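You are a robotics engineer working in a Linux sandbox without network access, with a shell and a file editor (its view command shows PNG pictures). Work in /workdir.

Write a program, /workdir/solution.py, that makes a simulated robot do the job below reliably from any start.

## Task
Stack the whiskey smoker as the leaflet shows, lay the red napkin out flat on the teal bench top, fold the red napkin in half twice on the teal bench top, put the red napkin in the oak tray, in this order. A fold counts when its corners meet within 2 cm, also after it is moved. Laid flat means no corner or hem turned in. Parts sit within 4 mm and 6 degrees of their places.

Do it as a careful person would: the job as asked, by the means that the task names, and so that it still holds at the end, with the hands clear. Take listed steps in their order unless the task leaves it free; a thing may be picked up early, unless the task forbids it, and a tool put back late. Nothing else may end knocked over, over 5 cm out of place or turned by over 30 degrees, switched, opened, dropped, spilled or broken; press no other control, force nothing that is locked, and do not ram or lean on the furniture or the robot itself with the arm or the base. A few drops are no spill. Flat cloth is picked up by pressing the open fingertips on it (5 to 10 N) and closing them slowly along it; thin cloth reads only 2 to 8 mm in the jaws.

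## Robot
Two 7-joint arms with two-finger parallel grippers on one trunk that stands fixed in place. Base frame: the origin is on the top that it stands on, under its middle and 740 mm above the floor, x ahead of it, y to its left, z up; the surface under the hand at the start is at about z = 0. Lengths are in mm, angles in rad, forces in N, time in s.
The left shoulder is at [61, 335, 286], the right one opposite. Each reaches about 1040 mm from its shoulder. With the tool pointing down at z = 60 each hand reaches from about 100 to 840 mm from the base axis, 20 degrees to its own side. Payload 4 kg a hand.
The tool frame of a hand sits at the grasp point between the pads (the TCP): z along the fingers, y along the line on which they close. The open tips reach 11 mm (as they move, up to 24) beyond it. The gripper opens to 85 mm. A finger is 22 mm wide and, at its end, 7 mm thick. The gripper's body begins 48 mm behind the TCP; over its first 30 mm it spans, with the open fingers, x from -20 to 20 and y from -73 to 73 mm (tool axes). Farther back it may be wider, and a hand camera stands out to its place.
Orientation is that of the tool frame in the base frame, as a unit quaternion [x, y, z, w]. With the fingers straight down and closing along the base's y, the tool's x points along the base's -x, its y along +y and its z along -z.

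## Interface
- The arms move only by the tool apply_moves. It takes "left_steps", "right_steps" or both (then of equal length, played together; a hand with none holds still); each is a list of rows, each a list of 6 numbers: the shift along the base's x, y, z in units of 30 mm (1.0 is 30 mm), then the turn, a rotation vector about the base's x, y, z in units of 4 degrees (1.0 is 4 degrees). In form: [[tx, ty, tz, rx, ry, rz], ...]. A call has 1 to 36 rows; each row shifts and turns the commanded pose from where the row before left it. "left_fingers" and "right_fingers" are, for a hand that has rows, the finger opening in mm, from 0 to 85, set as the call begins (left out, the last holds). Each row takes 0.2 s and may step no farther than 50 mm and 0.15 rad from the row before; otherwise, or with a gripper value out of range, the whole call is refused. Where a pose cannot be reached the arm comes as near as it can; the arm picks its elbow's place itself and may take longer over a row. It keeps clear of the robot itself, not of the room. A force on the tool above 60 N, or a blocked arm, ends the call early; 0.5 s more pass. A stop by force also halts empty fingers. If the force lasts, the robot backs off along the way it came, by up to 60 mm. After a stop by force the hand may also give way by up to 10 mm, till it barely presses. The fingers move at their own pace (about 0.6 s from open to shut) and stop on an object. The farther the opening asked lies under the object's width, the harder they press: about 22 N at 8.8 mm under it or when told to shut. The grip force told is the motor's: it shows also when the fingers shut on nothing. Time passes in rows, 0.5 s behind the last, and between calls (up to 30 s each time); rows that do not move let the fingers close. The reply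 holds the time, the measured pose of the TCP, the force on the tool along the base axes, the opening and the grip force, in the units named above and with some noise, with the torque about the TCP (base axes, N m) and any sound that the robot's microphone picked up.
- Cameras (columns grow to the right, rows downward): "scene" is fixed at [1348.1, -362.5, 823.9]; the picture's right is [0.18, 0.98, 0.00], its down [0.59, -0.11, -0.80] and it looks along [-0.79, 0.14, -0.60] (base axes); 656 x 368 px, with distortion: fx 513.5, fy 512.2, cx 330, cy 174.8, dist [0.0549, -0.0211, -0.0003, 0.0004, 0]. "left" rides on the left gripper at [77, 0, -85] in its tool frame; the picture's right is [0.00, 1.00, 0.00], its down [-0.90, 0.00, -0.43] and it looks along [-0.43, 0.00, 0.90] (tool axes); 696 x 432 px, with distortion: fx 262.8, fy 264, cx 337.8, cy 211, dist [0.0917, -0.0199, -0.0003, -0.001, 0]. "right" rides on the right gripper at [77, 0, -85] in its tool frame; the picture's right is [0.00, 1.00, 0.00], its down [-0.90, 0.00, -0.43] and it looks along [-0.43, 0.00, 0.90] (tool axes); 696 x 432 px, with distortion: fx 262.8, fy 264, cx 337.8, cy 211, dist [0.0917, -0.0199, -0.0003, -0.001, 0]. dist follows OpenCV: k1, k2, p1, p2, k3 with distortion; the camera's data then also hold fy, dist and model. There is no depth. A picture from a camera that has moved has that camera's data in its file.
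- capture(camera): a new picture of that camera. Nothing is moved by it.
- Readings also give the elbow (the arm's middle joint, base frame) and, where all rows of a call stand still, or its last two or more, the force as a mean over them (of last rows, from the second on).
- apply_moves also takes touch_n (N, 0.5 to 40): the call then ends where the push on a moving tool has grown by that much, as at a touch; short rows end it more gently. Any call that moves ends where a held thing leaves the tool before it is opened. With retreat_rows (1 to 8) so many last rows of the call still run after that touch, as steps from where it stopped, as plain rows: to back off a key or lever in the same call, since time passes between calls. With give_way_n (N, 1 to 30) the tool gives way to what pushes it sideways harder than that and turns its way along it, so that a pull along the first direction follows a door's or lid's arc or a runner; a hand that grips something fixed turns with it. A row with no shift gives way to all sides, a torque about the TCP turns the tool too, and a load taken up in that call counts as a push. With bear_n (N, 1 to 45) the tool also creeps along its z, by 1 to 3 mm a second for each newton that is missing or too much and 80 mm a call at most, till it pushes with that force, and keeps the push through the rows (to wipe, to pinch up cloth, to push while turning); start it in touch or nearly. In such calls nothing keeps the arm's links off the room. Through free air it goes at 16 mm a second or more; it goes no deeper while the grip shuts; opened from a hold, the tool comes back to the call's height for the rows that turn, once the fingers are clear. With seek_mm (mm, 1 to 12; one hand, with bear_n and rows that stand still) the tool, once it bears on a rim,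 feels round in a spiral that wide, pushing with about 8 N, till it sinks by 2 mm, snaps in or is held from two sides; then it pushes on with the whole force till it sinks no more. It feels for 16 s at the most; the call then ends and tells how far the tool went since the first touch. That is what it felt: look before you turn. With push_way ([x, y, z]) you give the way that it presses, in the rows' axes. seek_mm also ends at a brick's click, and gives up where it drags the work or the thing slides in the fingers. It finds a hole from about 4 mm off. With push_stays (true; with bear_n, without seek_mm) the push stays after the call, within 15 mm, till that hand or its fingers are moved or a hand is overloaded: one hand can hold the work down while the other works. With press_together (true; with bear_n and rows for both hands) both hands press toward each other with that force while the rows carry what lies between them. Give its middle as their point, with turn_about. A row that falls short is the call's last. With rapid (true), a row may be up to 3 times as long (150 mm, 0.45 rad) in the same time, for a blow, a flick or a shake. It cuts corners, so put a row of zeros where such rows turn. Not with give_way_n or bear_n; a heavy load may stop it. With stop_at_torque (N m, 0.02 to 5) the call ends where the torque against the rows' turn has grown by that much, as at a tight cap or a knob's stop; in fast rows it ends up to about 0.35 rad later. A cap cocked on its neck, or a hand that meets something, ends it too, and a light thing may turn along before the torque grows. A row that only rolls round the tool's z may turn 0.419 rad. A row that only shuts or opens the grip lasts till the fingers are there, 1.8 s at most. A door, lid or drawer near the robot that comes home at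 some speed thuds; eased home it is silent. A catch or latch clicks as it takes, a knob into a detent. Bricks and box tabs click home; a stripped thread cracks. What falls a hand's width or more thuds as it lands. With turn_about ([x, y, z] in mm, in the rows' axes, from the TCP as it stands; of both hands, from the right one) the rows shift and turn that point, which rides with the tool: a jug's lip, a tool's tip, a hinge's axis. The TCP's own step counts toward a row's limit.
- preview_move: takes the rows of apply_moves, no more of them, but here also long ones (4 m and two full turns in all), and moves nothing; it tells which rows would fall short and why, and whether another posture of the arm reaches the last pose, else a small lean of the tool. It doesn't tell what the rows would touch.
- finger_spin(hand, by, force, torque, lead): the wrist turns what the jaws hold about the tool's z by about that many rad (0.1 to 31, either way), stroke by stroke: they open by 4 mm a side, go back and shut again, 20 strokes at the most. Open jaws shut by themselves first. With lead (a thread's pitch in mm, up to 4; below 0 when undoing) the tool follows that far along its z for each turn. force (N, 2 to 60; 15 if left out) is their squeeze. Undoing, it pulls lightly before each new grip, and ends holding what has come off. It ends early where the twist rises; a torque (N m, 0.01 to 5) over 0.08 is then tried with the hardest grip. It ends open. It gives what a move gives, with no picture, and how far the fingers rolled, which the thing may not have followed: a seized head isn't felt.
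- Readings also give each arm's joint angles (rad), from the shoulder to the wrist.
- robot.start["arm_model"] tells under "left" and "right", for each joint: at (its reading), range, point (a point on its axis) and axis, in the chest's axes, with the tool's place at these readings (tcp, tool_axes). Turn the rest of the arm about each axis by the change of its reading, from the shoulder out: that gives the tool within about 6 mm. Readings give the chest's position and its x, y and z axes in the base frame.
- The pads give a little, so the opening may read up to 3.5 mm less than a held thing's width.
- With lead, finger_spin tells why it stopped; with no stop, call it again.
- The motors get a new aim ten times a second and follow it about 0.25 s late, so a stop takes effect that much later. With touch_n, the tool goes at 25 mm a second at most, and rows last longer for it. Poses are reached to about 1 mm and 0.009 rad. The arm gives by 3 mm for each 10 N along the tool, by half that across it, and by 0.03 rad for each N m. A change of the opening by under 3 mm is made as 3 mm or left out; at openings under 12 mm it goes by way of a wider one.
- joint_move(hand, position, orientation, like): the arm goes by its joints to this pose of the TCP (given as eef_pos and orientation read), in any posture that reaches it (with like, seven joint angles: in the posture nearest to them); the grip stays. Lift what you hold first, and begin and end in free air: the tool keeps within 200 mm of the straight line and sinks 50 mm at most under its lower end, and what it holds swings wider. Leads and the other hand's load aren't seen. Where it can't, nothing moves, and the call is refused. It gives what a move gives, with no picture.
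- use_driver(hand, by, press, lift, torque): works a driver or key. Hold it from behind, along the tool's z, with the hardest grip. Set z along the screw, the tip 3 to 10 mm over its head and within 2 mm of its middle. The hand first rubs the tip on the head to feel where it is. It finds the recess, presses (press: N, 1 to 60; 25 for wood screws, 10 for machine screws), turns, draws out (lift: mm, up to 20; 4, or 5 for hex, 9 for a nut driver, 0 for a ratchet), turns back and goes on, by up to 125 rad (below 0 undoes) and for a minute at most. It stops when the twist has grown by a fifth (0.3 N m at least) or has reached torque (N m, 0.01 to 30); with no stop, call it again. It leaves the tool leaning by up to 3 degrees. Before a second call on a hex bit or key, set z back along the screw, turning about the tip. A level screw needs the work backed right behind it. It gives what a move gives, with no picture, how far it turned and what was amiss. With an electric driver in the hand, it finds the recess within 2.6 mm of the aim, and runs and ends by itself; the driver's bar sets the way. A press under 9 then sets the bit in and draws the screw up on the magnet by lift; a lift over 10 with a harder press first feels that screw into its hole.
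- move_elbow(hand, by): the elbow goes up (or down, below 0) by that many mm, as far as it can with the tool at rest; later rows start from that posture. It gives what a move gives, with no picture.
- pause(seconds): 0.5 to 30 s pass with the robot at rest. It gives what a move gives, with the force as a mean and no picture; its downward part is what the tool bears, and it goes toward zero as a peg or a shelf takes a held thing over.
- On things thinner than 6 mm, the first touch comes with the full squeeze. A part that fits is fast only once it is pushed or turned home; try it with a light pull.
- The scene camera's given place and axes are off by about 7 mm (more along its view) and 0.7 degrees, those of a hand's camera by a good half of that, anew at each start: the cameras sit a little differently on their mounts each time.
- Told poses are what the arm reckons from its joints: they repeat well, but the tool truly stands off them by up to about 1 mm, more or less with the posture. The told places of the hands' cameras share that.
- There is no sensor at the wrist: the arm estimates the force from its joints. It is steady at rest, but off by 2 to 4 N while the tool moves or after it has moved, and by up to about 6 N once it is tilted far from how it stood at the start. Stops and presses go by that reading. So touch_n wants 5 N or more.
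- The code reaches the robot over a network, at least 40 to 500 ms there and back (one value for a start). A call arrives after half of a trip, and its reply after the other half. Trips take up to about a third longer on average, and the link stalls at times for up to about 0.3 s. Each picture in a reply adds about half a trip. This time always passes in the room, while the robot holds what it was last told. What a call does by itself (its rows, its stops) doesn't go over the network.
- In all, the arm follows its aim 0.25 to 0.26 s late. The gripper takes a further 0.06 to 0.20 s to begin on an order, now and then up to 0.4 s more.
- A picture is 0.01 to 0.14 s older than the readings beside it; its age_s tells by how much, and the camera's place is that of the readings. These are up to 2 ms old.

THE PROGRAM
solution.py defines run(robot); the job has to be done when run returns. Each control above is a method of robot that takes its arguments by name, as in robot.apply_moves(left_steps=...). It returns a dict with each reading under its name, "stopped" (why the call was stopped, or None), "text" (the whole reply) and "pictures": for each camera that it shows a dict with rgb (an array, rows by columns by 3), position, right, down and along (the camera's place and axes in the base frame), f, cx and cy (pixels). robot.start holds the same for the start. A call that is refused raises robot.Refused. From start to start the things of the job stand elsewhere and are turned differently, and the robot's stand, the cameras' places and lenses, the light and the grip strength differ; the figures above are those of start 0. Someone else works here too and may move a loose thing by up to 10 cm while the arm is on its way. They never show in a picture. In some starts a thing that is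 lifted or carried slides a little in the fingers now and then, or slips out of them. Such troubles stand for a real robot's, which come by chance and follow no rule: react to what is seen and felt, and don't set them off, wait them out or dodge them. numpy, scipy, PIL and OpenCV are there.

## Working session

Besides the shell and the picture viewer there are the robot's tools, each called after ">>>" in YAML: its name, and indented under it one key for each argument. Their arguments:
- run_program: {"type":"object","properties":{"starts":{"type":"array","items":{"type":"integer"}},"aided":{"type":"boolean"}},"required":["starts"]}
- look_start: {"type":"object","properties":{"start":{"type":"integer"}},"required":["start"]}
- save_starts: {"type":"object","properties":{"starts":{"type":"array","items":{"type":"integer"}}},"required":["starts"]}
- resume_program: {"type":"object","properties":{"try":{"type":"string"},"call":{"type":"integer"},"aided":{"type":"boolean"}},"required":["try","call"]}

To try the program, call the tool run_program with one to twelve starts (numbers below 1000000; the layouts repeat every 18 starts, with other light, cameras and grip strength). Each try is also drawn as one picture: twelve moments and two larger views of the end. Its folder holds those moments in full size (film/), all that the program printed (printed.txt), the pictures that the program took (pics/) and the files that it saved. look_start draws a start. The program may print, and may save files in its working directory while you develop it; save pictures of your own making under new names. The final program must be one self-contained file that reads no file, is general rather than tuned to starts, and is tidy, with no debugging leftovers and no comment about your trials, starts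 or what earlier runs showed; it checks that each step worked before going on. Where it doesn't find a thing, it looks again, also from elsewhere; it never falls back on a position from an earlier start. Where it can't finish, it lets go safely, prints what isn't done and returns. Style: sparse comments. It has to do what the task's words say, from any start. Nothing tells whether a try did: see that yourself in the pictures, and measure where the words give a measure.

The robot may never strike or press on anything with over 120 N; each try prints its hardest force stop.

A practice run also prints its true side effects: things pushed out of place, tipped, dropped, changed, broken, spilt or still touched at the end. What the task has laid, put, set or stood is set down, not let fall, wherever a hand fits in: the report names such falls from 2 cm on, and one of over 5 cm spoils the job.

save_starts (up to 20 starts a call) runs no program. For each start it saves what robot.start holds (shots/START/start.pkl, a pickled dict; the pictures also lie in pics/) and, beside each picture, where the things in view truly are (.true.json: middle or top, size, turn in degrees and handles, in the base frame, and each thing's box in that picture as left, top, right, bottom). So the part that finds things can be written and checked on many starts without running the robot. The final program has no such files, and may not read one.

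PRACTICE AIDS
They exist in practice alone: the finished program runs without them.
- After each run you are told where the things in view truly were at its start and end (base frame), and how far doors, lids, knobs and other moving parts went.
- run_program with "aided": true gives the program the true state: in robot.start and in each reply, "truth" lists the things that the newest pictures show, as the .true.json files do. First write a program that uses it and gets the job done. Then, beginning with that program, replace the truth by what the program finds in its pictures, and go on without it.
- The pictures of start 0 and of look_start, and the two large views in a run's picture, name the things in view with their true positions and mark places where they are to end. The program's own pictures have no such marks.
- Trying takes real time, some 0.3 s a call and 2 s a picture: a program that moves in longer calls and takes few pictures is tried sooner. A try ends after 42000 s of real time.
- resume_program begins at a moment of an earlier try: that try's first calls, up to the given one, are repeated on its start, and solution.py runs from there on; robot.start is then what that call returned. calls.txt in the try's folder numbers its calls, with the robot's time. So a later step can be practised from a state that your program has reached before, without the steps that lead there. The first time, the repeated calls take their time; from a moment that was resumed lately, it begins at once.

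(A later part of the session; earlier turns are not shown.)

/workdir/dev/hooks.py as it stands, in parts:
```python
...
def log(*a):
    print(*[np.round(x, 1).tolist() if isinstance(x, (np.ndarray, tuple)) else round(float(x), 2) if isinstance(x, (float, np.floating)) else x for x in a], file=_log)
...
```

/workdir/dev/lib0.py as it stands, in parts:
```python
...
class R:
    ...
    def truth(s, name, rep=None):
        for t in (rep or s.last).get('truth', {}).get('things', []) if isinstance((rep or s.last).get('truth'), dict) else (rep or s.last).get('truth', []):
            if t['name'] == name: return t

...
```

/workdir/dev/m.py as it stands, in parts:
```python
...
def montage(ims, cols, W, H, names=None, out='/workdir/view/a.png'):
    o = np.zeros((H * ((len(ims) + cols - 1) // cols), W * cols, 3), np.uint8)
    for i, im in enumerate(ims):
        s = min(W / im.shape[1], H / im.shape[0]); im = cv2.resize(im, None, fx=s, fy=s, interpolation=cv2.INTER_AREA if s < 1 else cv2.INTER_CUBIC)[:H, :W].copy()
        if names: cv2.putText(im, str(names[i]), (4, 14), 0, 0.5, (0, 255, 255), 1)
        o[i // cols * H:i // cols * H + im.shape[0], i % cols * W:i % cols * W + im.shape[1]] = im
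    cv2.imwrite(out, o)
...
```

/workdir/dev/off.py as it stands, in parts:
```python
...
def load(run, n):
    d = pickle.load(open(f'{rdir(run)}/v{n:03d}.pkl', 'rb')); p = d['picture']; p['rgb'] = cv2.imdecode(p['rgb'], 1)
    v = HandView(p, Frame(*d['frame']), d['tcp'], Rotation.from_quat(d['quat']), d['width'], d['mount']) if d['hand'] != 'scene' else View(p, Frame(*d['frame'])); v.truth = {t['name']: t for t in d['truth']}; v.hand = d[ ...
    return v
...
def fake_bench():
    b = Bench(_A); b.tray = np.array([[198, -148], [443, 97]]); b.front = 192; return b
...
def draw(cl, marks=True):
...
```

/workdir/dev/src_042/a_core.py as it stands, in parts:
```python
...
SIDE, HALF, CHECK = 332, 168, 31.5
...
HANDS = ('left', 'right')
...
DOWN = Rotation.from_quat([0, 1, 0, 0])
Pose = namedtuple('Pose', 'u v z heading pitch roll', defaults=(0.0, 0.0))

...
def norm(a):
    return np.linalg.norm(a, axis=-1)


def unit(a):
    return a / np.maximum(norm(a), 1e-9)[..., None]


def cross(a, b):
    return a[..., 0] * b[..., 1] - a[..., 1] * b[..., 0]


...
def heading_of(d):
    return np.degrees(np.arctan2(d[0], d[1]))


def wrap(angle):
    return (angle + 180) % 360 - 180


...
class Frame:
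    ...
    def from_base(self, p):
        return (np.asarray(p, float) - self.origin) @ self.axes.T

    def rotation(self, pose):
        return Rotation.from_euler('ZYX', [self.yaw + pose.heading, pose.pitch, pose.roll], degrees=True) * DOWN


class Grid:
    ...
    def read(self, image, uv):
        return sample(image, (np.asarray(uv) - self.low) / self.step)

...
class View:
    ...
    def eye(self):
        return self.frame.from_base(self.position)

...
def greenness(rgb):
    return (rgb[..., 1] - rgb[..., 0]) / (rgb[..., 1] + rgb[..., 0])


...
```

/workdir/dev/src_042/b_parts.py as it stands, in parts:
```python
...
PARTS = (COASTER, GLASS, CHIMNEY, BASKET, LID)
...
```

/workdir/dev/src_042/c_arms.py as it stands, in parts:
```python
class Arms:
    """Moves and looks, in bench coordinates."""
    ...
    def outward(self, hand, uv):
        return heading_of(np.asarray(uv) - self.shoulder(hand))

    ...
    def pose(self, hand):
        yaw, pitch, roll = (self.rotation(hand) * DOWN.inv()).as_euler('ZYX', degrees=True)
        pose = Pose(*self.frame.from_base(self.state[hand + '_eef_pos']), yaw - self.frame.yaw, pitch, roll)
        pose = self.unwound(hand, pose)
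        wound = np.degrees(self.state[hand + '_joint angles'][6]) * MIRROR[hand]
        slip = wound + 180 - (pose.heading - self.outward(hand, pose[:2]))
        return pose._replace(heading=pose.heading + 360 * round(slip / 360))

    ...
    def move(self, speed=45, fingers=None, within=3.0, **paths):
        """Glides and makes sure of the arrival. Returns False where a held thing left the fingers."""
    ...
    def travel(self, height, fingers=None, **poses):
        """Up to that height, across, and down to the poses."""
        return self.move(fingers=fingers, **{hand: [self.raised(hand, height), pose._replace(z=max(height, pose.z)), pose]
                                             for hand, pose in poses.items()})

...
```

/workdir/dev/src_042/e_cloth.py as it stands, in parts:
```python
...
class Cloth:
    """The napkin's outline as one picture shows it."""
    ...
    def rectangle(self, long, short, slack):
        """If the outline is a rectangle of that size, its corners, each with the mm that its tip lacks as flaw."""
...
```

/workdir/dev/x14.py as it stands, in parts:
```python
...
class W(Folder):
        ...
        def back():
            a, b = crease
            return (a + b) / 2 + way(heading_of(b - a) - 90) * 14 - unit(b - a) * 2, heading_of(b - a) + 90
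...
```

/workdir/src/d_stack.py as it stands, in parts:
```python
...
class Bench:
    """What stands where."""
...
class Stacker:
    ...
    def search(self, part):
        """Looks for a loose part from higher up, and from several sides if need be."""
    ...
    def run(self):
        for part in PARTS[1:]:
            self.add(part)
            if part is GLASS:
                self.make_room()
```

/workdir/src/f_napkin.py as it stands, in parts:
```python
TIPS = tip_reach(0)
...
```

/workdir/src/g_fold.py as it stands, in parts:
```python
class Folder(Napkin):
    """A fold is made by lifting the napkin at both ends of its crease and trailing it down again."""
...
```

View /workdir/view/a.png

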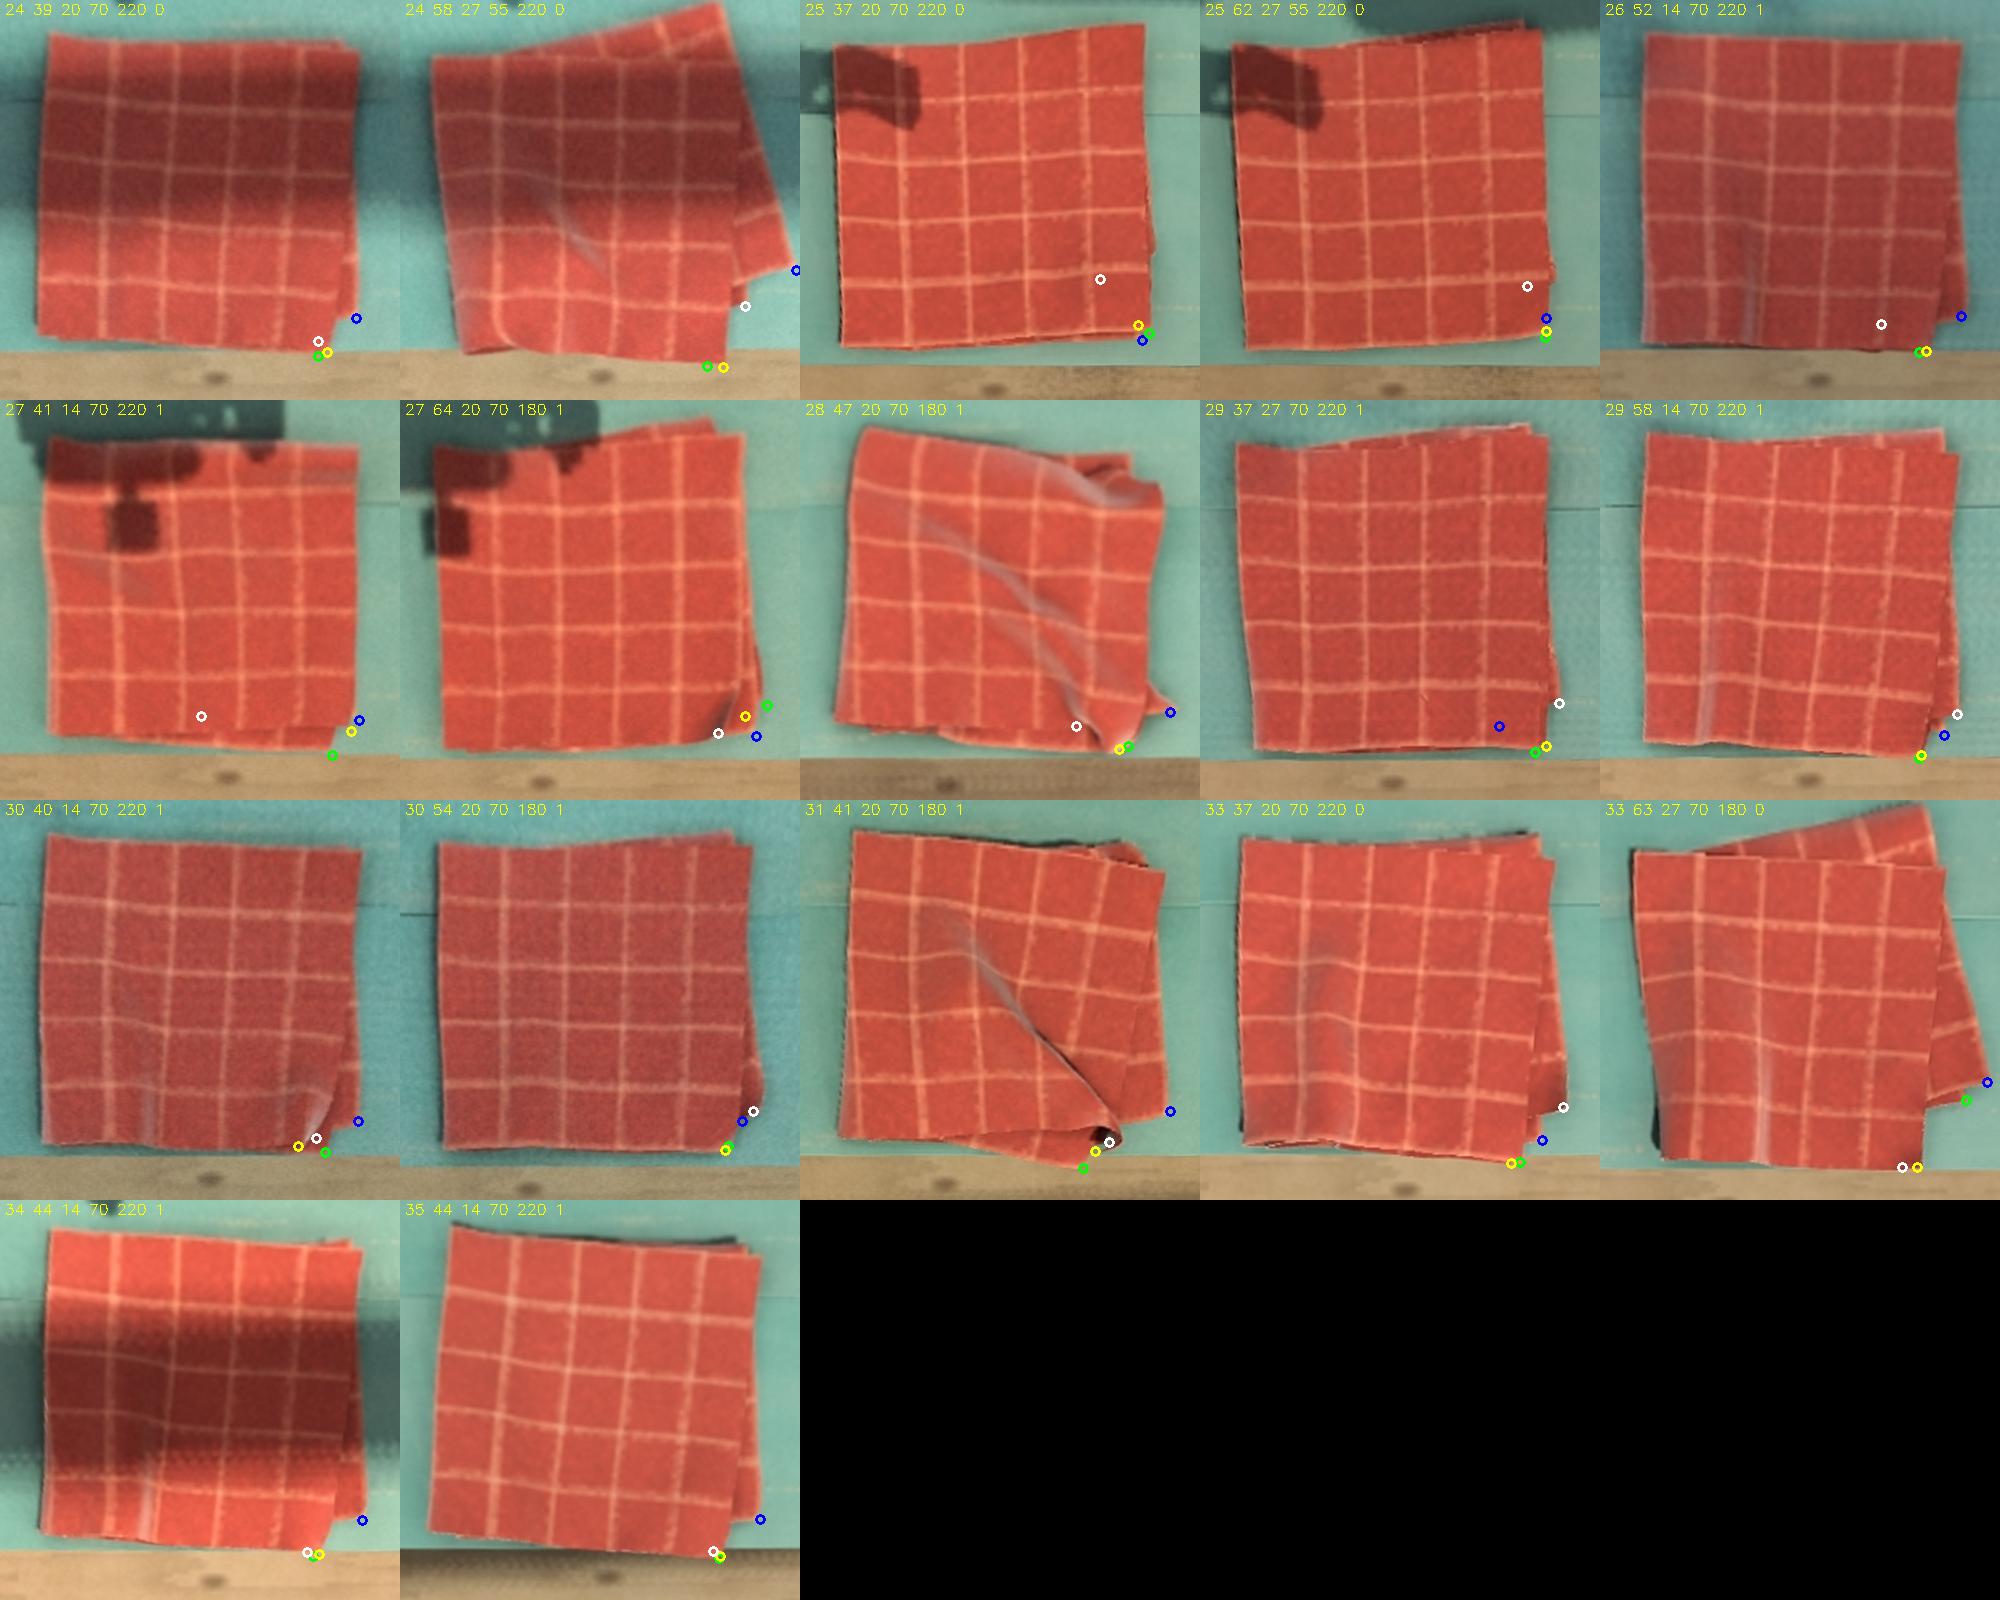

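```bash
cd /workdir/dev; python3 - <<'E'
from off import *
import re
st=pickle.load(open(glob.glob('/workdir/shots/*/start.pkl')[0],'rb')); print(np.round(st['arm_model']['left']['range'],2).tolist())
for d in sorted(glob.glob('/workdir/runs/043*'))[:12]:
    S=pickle.load(open(d+'/setup.pkl','rb')); f=Frame(*S['frame']); print(d[-2:], np.round(f.from_base([61,335,286])[:2]), np.round(f.from_base([0,0,0])[:2]), round(float(S['front'])), np.round(S['tray'].min(0)), np.round(S['tray'].max(0)), np.round(S['places']['slate coaster']), end=' | ' if int(d[-2:])%2==0 else '\n')
for d in sorted(glob.glob('/workdir/runs/04[23]*')):
    L=open(d+'/log.txt').read().split('\n')
    for i,l in enumerate(L):
        if l.startswith('< first_fold True'):
            k=[np.array(eval(re.search(r'\[\[.*\]\]',x)[0])) for x in L[i:i+8] if 'NAP' in x][0]
            j=max(n for n in range(i) if L[n].startswith('> first_fold'))
            flat=[np.array(eval(re.search(r'\[\[.*\]\]',x)[0])) for x in L[:j] if 'NAP' in x][-1]
            order=np.argsort(flat[:,1]); back=sorted(order[:2],key=lambda n:flat[n,0]); fore=sorted(order[2:],key=lambda n:flat[n,0])
            g=re.findall(r'[lr]\((\S+) (\S+)',L[j+7])
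            gl,gr=[np.array(x,float) for x in g] if len(g)==2 else (np.zeros(2),)*2
            w=[re.search(r' w(\S+)',L[n-2])[1] for n in range(i,min(i+22,len(L))) if L[n].startswith('RES grip_hems')]
            print(d[-11:-8],d[-2:],'top-low R',k[fore[0]]-k[back[0]],'L',k[fore[1]]-k[back[1]],'low R',k[back[0]],'L',k[back[1]],'skew %.0f'%(heading_of(flat[fore[1],:2]-flat[fore[0],:2])-90),'shear',(flat[fore].mean(0)-flat[back].mean(0))[0],'grip dv L %.0f R %.0f'%(gl[1]-(flat[fore[1],1]+flat[back[1],1])/2,gr[1]-(flat[fore[0],1]+flat[back[0],1])/2),w)
E
```

```text
[[-3.05, 3.05], [-2.2, 2.2], [-3.05, 3.05], [0.03, 2.53], [-3.05, 3.05], [-2.04, 2.04], [-3.05, 3.05]]
24 [529.  26.] [ 338. -256.] 190 [ 196. -150.] [441.  96.] [-328.   66.] | 25 [531.  21.] [ 337. -259.] 190 [ 196. -154.] [441.  92.] [-328.   24.]
26 [528.  22.] [ 336. -259.] 190 [ 196. -152.] [441.  93.] [-330.   46.] | 27 [529.  21.] [ 335. -259.] 190 [ 196. -150.] [441.  94.] [-327.   40.]
28 [527.  24.] [ 335. -258.] 190 [ 196. -152.] [441.  92.] [-332.   49.] | 29 [528.  22.] [ 335. -258.] 190 [ 196. -152.] [441.  94.] [-333.   31.]
30 [526.  19.] [ 332. -260.] 190 [ 196. -152.] [441.  94.] [-330.    8.] | 31 [530.  20.] [ 337. -260.] 190 [ 196. -152.] [441.  92.] [-328.   57.]
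32 [528.  14.] [ 332. -264.] 190 [ 196. -158.] [441.  88.] [-329.    1.] | 33 [528.  20.] [ 335. -260.] 190 [ 196. -154.] [441.  92.] [-328.   73.]
34 [530.  24.] [ 338. -257.] 190 [ 196. -150.] [441.  94.] [-328.   81.] | 35 [528.  20.] [ 334. -261.] 190 [ 196. -154.] [441.  91.] [-326.   88.]
042 24 top-low R [-6  3  0] L [-5  8  5] low R [-166  183    1] L [164 179   1] skew 7 shear 31.0 grip dv L -5 R -7 []
042 25 top-low R [2 2 0] L [-5  4  1] low R [-169  180    1] L [162 182   1] skew -1 shear 4.0 grip dv L -4 R -6 []
042 26 top-low R [-3  3  4] L [-9  5  1] low R [-169  184    1] L [163 179   1] skew 2 shear 4.5 grip dv L -4 R -2 []
042 27 top-low R [13 -2 13] L [5 4 7] low R [-175  177    1] L [152 182   3] skew -5 shear -15.0 grip dv L -5 R 1 []
042 28 top-low R [11  2  4] L [4 3 0] low R [-174  179    2] L [159 182   1] skew -4 shear -10.5 grip dv L -0 R 1 []
042 29 top-low R [8 6 0] L [1 6 0] low R [-172  176    1] L [157 180   1] skew -1 shear -2.0 grip dv L -4 R -2 []
042 30 top-low R [3 2 0] L [2 3 0] low R [-170  182    1] L [157 179   1] skew 3 shear 16.5 grip dv L -3 R 1 []
042 31 top-low R [-7  5  0] L [-3 18  0] low R [-154  175    1] L [172 159   1] skew -2 shear -9.0 grip dv L -4 R 4 []
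042 32 top-low R [-2  3  0] L [0 6 0] low R [-165  181    2] L [160 179   1] skew 1 shear 8.0 grip dv L -1 R -5 []
042 34 top-low R [-1  0  1] L [1 6 0] low R [-169  178    1] L [158 181   1] skew -1 shear -4.5 grip dv L -5 R -0 []
042 34 top-low R [-4  4  0] L [1 9 4] low R [-168  181    1] L [162 171   1] skew -1 shear -9.0 grip dv L -4 R 0 []
043 24 top-low R [ 6  3 -1] L [11  5 14] low R [-169  200   -7] L [154 197 -12] skew -1 shear 2.5 grip dv L -5 R 4 ['2.0']
043 24 top-low R [15  1  1] L [9 7 7] low R [-173  201   -9] L [156 199 -12] skew -2 shear 4.0 grip dv L 1 R 4 ['2.3']
043 25 top-low R [-11   4   5] L [-2  8  1] low R [-161  203   -6] L [160 198  -2] skew 3 shear 11.5 grip dv L 2 R -6 ['1.9']
043 25 top-low R [-3  3 15] L [-3  6 -3] low R [-168  201   -8] L [160 201  -4] skew 2 shear 10.0 grip dv L -2 R -6 ['1.9']
043 26 top-low R [6 7 4] L [5 5 2] low R [-172  195  -13] L [155 196 -14] skew -4 shear -17.5 grip dv L -4 R 1 ['1.9']
043 27 top-low R [ 5  3 -1] L [10 -5 12] low R [-169  202   -5] L [155 200 -11] skew -1 shear -0.5 grip dv L 0 R 3 ['2.3']
043 27 top-low R [-9  0  2] L [-14   1  24] low R [-170  207   -1] L [157 202  -4] skew 1 shear -10.0 grip dv L 4 R -1 ['2.0']
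043 28 top-low R [14  2 -1] L [ 5 12 -2] low R [-170  202    0] L [164 185   1] skew -3 shear -11.0 grip dv L -0 R 6 ['2.0']
043 29 top-low R [-8  8  7] L [-4  3  1] low R [-164  199   -9] L [165 202  -9] skew 1 shear 6.0 grip dv L -2 R -4 ['2.0']
043 29 top-low R [-5  7  7] L [ 0  3 -3] low R [-165  202   -5] L [162 200  -4] skew 1 shear 9.0 grip dv L -3 R -8 ['2.0']
043 30 top-low R [ 7  1 -1] L [-2  3 -1] low R [-170  203   -6] L [160 201  -6] skew -0 shear 2.0 grip dv L -3 R -0 ['1.9']
043 30 top-low R [-5  4 10] L [0 1 0] low R [-163  200   -8] L [161 201  -4] skew 3 shear 23.5 grip dv L 2 R -4 ['1.9']
043 31 top-low R [ 7  3 -4] L [11  5 10] low R [-173  200    1] L [153 194 -13] skew -3 shear -15.0 grip dv L -1 R 1 ['2.1']
043 32 top-low R [ 4  3 -2] L [5 7 2] low R [-166  201   -7] L [162 194 -13] skew -1 shear -2.5 grip dv L 3 R 0 []
043 32 top-low R [10  5 14] L [15  0 32] low R [-171  200   -8] L [154 191 -33] skew 3 shear 6.0 grip dv L 3 R -2 []
043 33 top-low R [-9 12 10] L [-6  6  1] low R [-166  193  -16] L [163 200 -10] skew 2 shear 7.5 grip dv L -2 R -2 ['2.0']
043 33 top-low R [-2  3  2] L [ 2 10  4] low R [-173  199  -13] L [158 198   0] skew 0 shear 4.0 grip dv L 1 R 0 ['2.0']
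043 34 top-low R [6 5 1] L [2 2 1] low R [-171  198  -10] L [158 203  -5] skew -2 shear -15.0 grip dv L -2 R 1 ['2.0']
043 34 top-low R [3 5 0] L [3 3 5] low R [-169  199   -6] L [159 202  -3] skew -5 shear -24.0 grip dv L -0 R 0 []
043 35 top-low R [ 3  3 -1] L [4 9 6] low R [-171  200   -8] L [155 193 -15] skew 1 shear 12.0 grip dv L 0 R -1 ['2.1']
```

```bash
cd /workdir/dev; python3 - <<'E'
from off import *
import re
rows=[]; ims=[]
for d in sorted(glob.glob('/workdir/runs/04[23]*')):
    L=open(d+'/log.txt').read().split('\n'); run=d.split('/')[-1]
    for i,l in enumerate(L):
        if l.startswith('< first_fold True'):
            k=[np.array(eval(re.search(r'\[\[.*\]\]',x)[0])) for x in L[i:i+8] if 'NAP' in x][0]
            j=max(n for n in range(i) if L[n].startswith('> first_fold'))
            n=int([re.search(r'v(\d+)',x)[1] for x in L[:j] if 'look' in x][-1]); v=load(run,n)
            flat=v.frame.from_base(v.truth['red napkin']['own_corners'])
            order=np.argsort(flat[:,1]); back=sorted(order[:2],key=lambda n:flat[n,0]); fore=sorted(order[2:],key=lambda n:flat[n,0])
            g=[np.array(x,float) for x in re.findall(r'[lr]\((\S+) (\S+)',L[j+7])]
            cl=Cloth(v,fake_bench()); out=[]
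            for gp,s,sg in ((g[0],1,-1),(g[1],0,1)):
                along=unit(flat[fore[s],:2]-flat[back[s],:2]); inward=np.array([along[1],-along[0]])*sg
                off=np.arange(-16,16.1,.5); lines=gp+off[:,None,None]*along+np.arange(-5,12)[:,None]*inward
                prof=ndimage.gaussian_filter1d(cl.grid.read(greenness(cl.rgb),lines).mean(1),2)
                out.append(-off[prof.argmax()]); out.append((gp-(flat[fore[s],:2]+flat[back[s],:2])/2)@along)
            mR=k[fore[0]]-k[back[0]]; mL=k[fore[1]]-k[back[1]]
            rows.append([*out,mL[0],mR[0],mL[1],mR[1]])
R=np.array(rows); print(np.round(R[:12],1))
du=R[:,4:6].mean(1)
for name,x in (('stripe',R[:,2]-R[:,0]),('corners',R[:,3]-R[:,1])):
    p=np.polyfit(x,du,1); print(name,p.round(2),'res',np.std(du-np.polyval(p,x)).round(1),'of',du.std().round(1))
for name,x in (('stripe',R[:,[0,2]].ravel()),('corners',R[:,[1,3]].ravel())):
    y=R[:,6:8].ravel(); p=np.polyfit(x,y,1); print(name,p.round(2),'res',np.std(y-np.polyval(p,x)).round(1),'of',y.std().round(1),'mean x',x.mean().round(1))
E
```

```text
[[ 2.  -6.5 -0.  -6.2 -5.  -6.   8.   3. ]
 [ 4.  -3.8 -0.  -6.6 -5.   2.   4.   2. ]
 [ 3.  -3.8  1.  -2.3 -9.  -3.   5.   3. ]
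 [-2.  -4.9  0.5  0.8  5.  13.   4.  -2. ]
 [ 0.5  0.1 -2.5  0.9  4.  11.   3.   2. ]
 [-0.5 -3.3 -0.5 -2.3  1.   8.   6.   6. ]
 [ 1.  -3.8  4.   1.7  2.   3.   3.   2. ]
 [-2.5 -3.4  1.   3.7 -3.  -7.  18.   5. ]
 [ 3.5 -1.  -1.  -5.   0.  -2.   6.   3. ]
 [-2.  -5.   2.  -0.2  1.  -1.   6.   0. ]
 [-0.  -3.5  1.5 -0.2  1.  -4.   9.   4. ]
 [ 2.  -5.4  4.   3.6 11.   6.   5.   3. ]]
stripe [0.57 1.49] res 6.0 of 6.2
corners [0.69 1.05] res 5.5 of 6.2
stripe [-0.11  4.65] res 3.5 of 3.5 mean x 2.3
corners [-0.27  4.03] res 3.4 of 3.5 mean x -1.4
```

```bash
cd /workdir/dev; cat > t25.py <<'E'
from off import *
import re
rows=[]; ims=[]; names=[]
for d in sorted(glob.glob('/workdir/runs/04[23]*')):
    L=open(d+'/log.txt').read().split('\n'); run=d.split('/')[-1]
    for i,l in enumerate(L):
        if l.startswith('< first_fold True'):
            k=[np.array(eval(re.search(r'\[\[.*\]\]',x)[0])) for x in L[i:i+8] if 'NAP' in x][0]
            j=max(n for n in range(i) if L[n].startswith('> first_fold'))
            n=int([re.search(r'v(\d+)',x)[1] for x in L[:j] if 'look' in x][-1]); v=load(run,n)
            flat=v.frame.from_base(v.truth['red napkin']['own_corners'])
            order=np.argsort(flat[:,1]); back=sorted(order[:2],key=lambda n:flat[n,0]); fore=sorted(order[2:],key=lambda n:flat[n,0])
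            g=[np.array(x,float) for x in re.findall(r'[lr]\((\S+) (\S+)',L[j+7])]
            cl=Cloth(v,fake_bench()); out=[]
            kk=np.array([c.place for c in cl.rectangle(SIDE,SIDE,15)]); err=kk[cdist(flat[:,:2],kk).argmin(1)]-flat[:,:2]
            for gp,s,sg in ((g[0],1,-1),(g[1],0,1)):
                along=unit(flat[fore[s],:2]-flat[back[s],:2]); inward=np.array([along[1],-along[0]])*sg
                off=np.arange(-16,16.1,.5); lines=gp+off[:,None,None]*along+np.arange(-5,12)[:,None]*inward
                prof=ndimage.gaussian_filter1d(cl.grid.read(greenness(cl.rgb),lines).mean(1),2)
                out.append(-off[prof.argmax()]); out.append((gp-(flat[fore[s],:2]+flat[back[s],:2])/2)@along)
            mR=k[fore[0]]-k[back[0]]; mL=k[fore[1]]-k[back[1]]
            hem=heading_of(flat[fore].mean(0)-flat[back].mean(0)); line=heading_of(g[0]-g[1])-90
            rows.append([*out,mL[0],mR[0],mL[1],mR[1],hem,line,norm(g[0]-g[1])])
            if len(ims)<8:
                im=draw(Cloth(v,fake_bench(),(0,0),200)); 
                for p in g: cv2.circle(im,tuple(np.int32((p+200)/(200/300)).tolist()),4,(0,0,0),2)
                ims.append(im); names.append(run[-7:]+' %d %d'%(mL[0],mR[0]))
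R=np.array(rows); np.set_printoptions(suppress=True,linewidth=150)
du=R[:,4:6].mean(1)
print(np.round(np.c_[du,R[:,2]-R[:,0],R[:,3]-R[:,1],R[:,8]-R[:,9],R[:,9],R[:,10]][np.argsort(du)],1))
X=np.c_[R[:,2]-R[:,0],R[:,8]-R[:,9],R[:,9],np.ones(len(R))]; p=np.linalg.lstsq(X,du,rcond=None)[0]; print(p,np.std(du-X@p))
montage(ims,4,480,480,names)
E
python3 t25.py
```

```text
[[-11.5   0.   -6.2  -1.4  -0.4 301.3]
 [ -7.5  -1.5   0.6  -0.6   1.9 301.5]
 [ -6.5  -3.   -6.9  -0.2   2.3 301.2]
 [ -6.   -2.    1.5  -0.2   1.1 304.9]
 [ -6.   -3.   -1.8   0.2   0.9 300.6]
 [ -5.5  -2.    0.3  -1.6   7.1 305. ]
 [ -5.    3.5   7.1  -1.7   0.1 303.6]
 [ -3.   -0.5  -3.1  -0.4   2.3 308.4]
 [ -2.5  -2.   -4.7   1.4   2.8 303.2]
 [ -2.5  -0.5  -4.2   0.7   1.  306.4]
 [ -1.5  -4.   -2.8   1.3  -0.5 306. ]
 [ -1.5   1.5   3.3  -0.6  -1.  305. ]
 [ -1.   -4.5  -4.    1.7  -0.2 304.6]
 [  0.    4.    4.7  -0.5  -0.2 306.6]
 [  0.   -1.   -1.    0.8  -0.1 307.6]
 [  2.5   3.    5.5   0.2   2.8 306. ]
 [  2.5   1.5   3.3  -0.1   0.4 303.2]
 [  3.    5.   -0.6  -0.1  -4.1 307. ]
 [  3.5  -5.   -0.2   1.7   0.3 305.2]
 [  4.    3.    2.4  -1.4  -1.2 304.7]
 [  4.5   1.5  -2.    0.9  -1.4 308.3]
 [  4.5   0.    1.    0.3  -0.7 304.4]
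 [  5.5   1.    3.5  -1.   -2.1 297.6]
 [  7.5  -3.    0.7   1.5  -3.3 304. ]
 [  7.5   2.    2.5   0.1  -0.1 303.1]
 [  8.5   2.    9.    0.3   0.2 304.5]
 [  9.    2.    0.5   0.4  -3.1 305.1]
 [  9.    2.5   5.7   0.5  -3.2 306.5]
 [  9.5   3.    5.2  -0.3  -1.8 300.8]
 [ 12.   -1.    3.2   2.1  -1.3 300. ]
 [ 12.5  -3.5  -3.7  -1.    2.  299.8]]
[ 0.67796665  2.30410431 -0.78550329  1.28399159] 5.033259099769701
```

View /workdir/view/a.png

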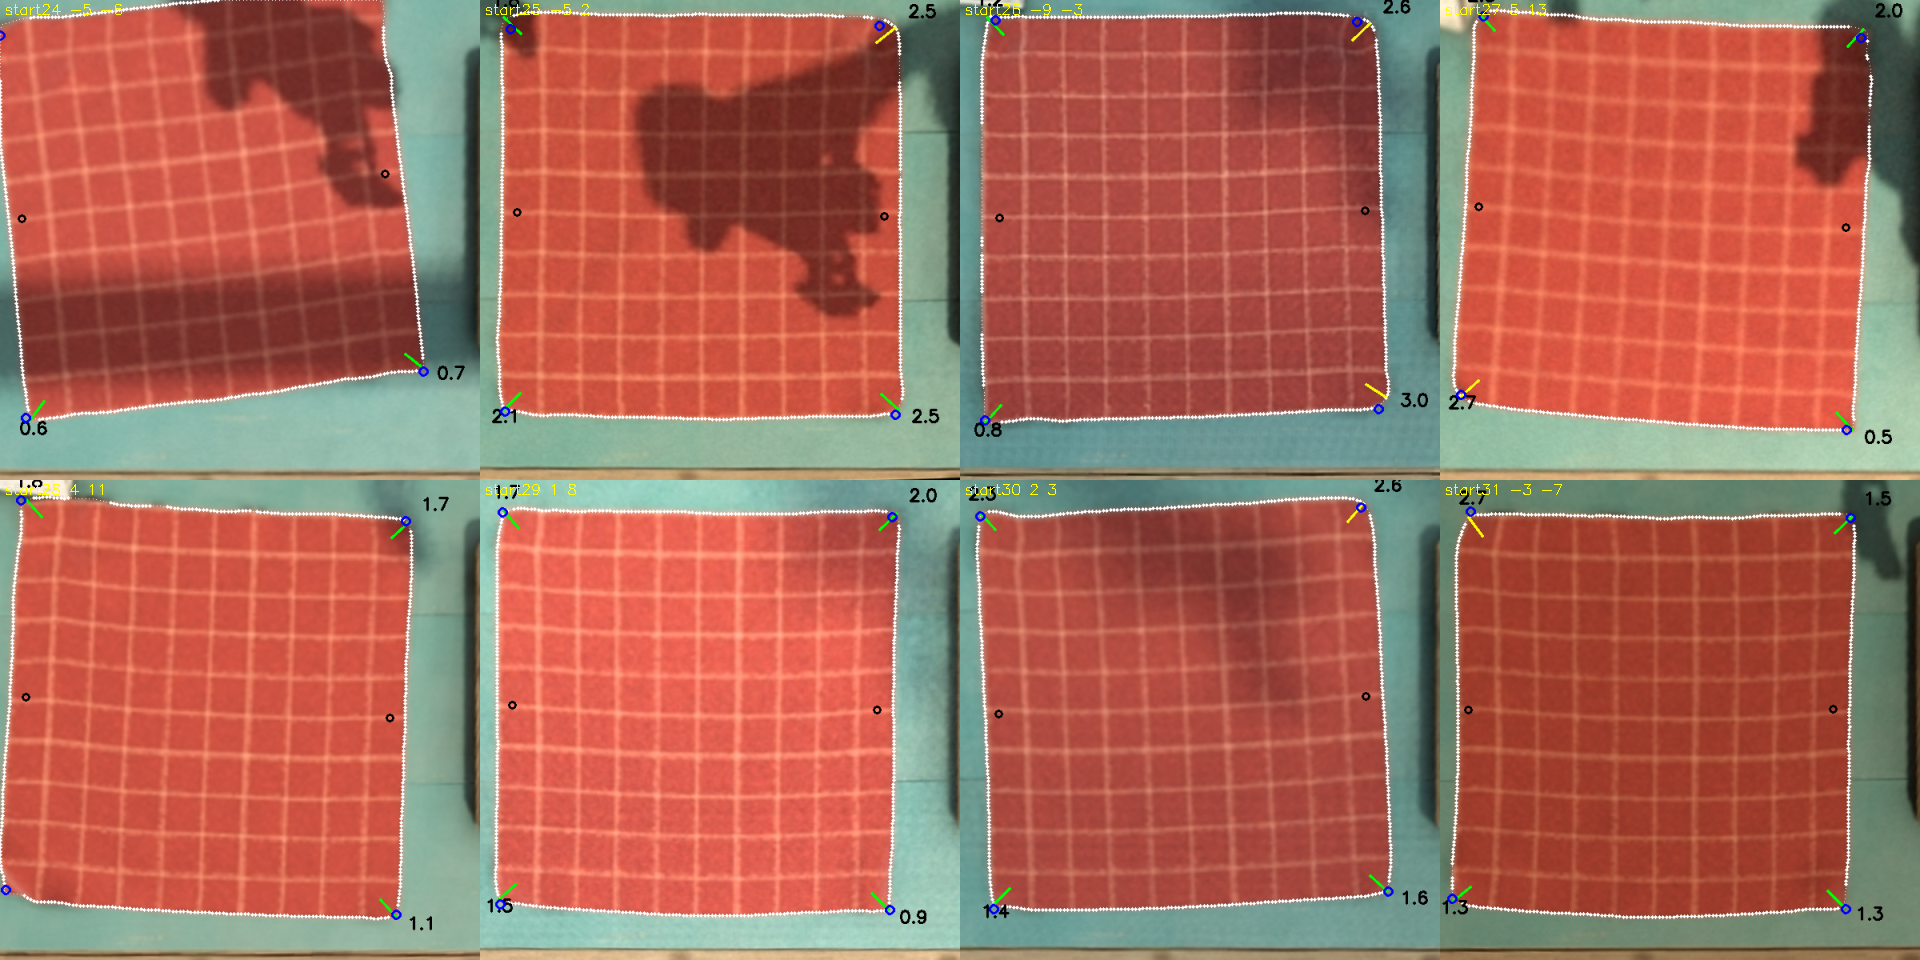

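```bash
cd /workdir; cp -r src dev/src_043; python3 - <<'E'
def edit(p, *pairs):
    s=open(p).read()
    for a,b in pairs:
        assert s.count(a)==1, a
        s=s.replace(a,b)
    open(p,'w').write(s)
edit('src/a_core.py',
 ("Pose = namedtuple('Pose', 'u v z heading pitch roll', defaults=(0.0, 0.0))","Pose = namedtuple('Pose', 'u v z heading pitch roll spin', defaults=(0.0, 0.0, 0.0))"),
 ("        return Rotation.from_euler('ZYX', [self.yaw + pose.heading, pose.pitch, pose.roll], degrees=True) * DOWN",
  "        lean = Rotation.from_euler('ZYX', [self.yaw + pose.heading, pose.pitch, pose.roll], degrees=True)\n        return lean * DOWN * Rotation.from_euler('z', pose.spin, degrees=True)"))
edit('src/c_arms.py',
 ("""        yaw, pitch, roll = (self.rotation(hand) * DOWN.inv()).as_euler('ZYX', degrees=True)
        pose = Pose(*self.frame.from_base(self.state[hand + '_eef_pos']), yaw - self.frame.yaw, pitch, roll)
""","""        rises = self.rotation(hand).as_matrix()[2]
        spin = wrap(heading_of(rises) - 90) + 90 if rises[2] > -0.7 else 0
        unspun = self.rotation(hand) * Rotation.from_euler('z', -spin, degrees=True)
        yaw, pitch, roll = (unspun * DOWN.inv()).as_euler('ZYX', degrees=True)
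        pose = Pose(*self.frame.from_base(self.state[hand + '_eef_pos']), yaw - self.frame.yaw, pitch, roll, spin)
"""),
 ("slip = wound + 180 - (pose.heading - self.outward(hand, pose[:2]))","slip = wound + 180 - (pose.heading - spin - self.outward(hand, pose[:2]))"))
E
cat > dev/kin.py <<'E'
from off import *
st=pickle.load(open(sorted(glob.glob('/workdir/shots/*/start.pkl'))[0],'rb'))
CH=np.array(st['chest position'])
def fk(hand,q):
    m=st['arm_model'][hand]; R=Rotation.identity(); t=np.zeros(3); P=[];A=[]
    for p,a,at,x in zip(np.array(m['point']),np.array(m['axis']),m['at'],q):
        P.append(R.apply(p)+t+CH); A.append(R.apply(a)); r=Rotation.from_rotvec(a*(x-at)); t=t+R.apply(p-r.apply(p)); R=R*r
    return R.apply(m['tcp'])+t+CH, R*Rotation.from_matrix(np.array(m['tool_axes']).T), np.array(P), np.array(A)
class Fake:
    Refused=Exception
    def __init__(s,q):
        s.q={h:np.array(x,float) for h,x in q.items()}; s.start=dict(st); s.start.update(s.read()); s.w={h:85 for h in HANDS}; s.verbose=True
    def read(s):
        d={'stopped':None}
        for h,q in s.q.items():
            p,R,P,A=fk(h,q); d.update({h+'_eef_pos':p,h+'_orientation':R.as_quat(),h+'_joint angles':q.copy(),h+'_width':2.0,h+'_elbow':P[3]})
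        return d
    def apply_moves(s,**k):
        for h in HANDS:
            if h+'_steps' not in k: continue
            q=s.q[h]; p,R,_,_=fk(h,q); worst=0; Q=[]
            for row in np.array(k[h+'_steps']):
                assert norm(row[:3])*30<=50 and norm(row[3:])*4<=8.6
                p=p+row[:3]*30; R=Rotation.from_rotvec(row[3:]*4,degrees=True)*R
                for _ in range(12):
                    pp,RR,P,A=fk(h,q); J=np.r_[np.cross(A,pp-P).T/300,A.T]; e=np.r_[(p-pp)/300,(R*RR.inv()).as_rotvec()]
                    q=q+J.T@np.linalg.solve(J@J.T+1e-4*np.eye(6),e)
                worst=max(worst,norm(e)); Q.append(q)
            s.q[h]=q; Q=np.array(Q)
            if s.verbose and np.abs(np.array(k[h+'_steps'])).sum(): print(h[0],len(Q),np.round(F.from_base(p)),'q',np.round(q,1),'q7 %.1f..%.1f q6max %.1f q4 %.1f..%.1f err %.3f'%(Q[:,6].min(),Q[:,6].max(),np.abs(Q[:,5]).max(),Q[:,3].min(),Q[:,3].max(),worst),'elbow',np.round(F.from_base(P[3])))
        return s.read()
S=pickle.load(open('/workdir/runs/043_start25/setup.pkl','rb')); F=Frame(*S['frame'])
def world():
    a=Arms(Fake({'left':[0.6,-0.1,0,2.0,0,1.3,0.2],'right':[-0.2,0.2,0,1.4,0.1,1.5,0.1]})); a.frame=F
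    b=Bench(a); b.places={p:np.array(S['places'][p.name]) for p in PARTS}; b.front,b.tray,b.back=S['front'],S['tray'],np.array(S['back']); b.stacked=list(PARTS)
    return a,b
E
cd dev; python3 - <<'E'
from kin import *
np.set_printoptions(suppress=True,linewidth=170)
a,b=world(); f=Folder(a,b)
a.move(left=Pose(0,105,240,180))
def T(u,v,z,h,r,s=0):
    p=Pose(0,0,0,h,0,r,s); al=F.rotation(p).apply([0,0,1])@F.axes.T; return Pose(*(np.array([u,v,z])-al*TIPS),h,0,r,s)
a.travel(150,left=T(-150,230,-20,116,62)); print(a.pose('left'))
a.move(left=T(-150,197,3,116,62))
for t in (45,90,135,180): a.move(left=T(15-164*np.cos(np.radians(t)),197,3+115*np.sin(np.radians(t)),116-46*t/180,62,t)); print(np.round(a.pose('left')))
E
```

```text
l 12 [ -0. 105. 240.] q [ 0.7  0.6  0.2  1.3 -0.1  1.3 -1.3] q7 -1.3..0.1 q6max 1.3 q4 1.3..2.0 err 0.000 elbow [294.  35. 636.]
l 17 [-141.  249.   -8.] q [-0.   1.6 -0.5  0.4 -0.5  1.4  0.4] q7 -1.3..0.4 q6max 1.6 q4 0.4..1.5 err 0.000 elbow [241. 324. 266.]
Pose(u=np.float64(-140.51562368526479), v=np.float64(249.44585319308513), z=np.float64(-8.49620378323442), heading=np.float64(120.88965692059628), pitch=np.float64(1.2722218725854067e-14), roll=np.float64(60.764011890935116), spin=np.float64(2.3432191921431382))
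l 1 [-141.  216.   15.] q [ 0.   1.6 -0.5  0.4 -0.5  1.5  0.4] q7 0.4..0.4 q6max 1.5 q4 0.4..0.4 err 0.000 elbow [230. 314. 279.]
l 6 [-96. 218.  96.] q [-0.   1.5 -0.6  0.4 -0.4  1.7  1.2] q7 0.5..1.2 q6max 1.7 q4 0.4..0.4 err 0.000 elbow [240. 321. 323.]
[-96. 218.  96. 106.   0.  62.  46.]
l 6 [ 16. 219. 130.] q [-0.2  1.4 -0.7  0.7 -0.2  1.8  2.1] q7 1.3..2.1 q6max 1.8 q4 0.5..0.7 err 0.000 elbow [296. 356. 378.]
[ 16. 219. 130.  93.  -0.  62.  89.]
l 6 [128. 218.  96.] q [-0.3  1.4 -0.8  1.   0.   1.8  3. ] q7 2.2..3.0 q6max 1.8 q4 0.8..1.0 err 0.000 elbow [357. 392. 372.]
[128. 218.  96.  82.   0.  62. 134.]
l 6 [172. 217.  15.] q [-0.3  1.6 -1.   0.9  0.4  1.8  3.8] q7 3.1..3.8 q6max 1.8 q4 0.9..1.0 err 0.000 elbow [356. 401. 291.]
[172. 217.  15.  70.  -0.  62. 178.]
```

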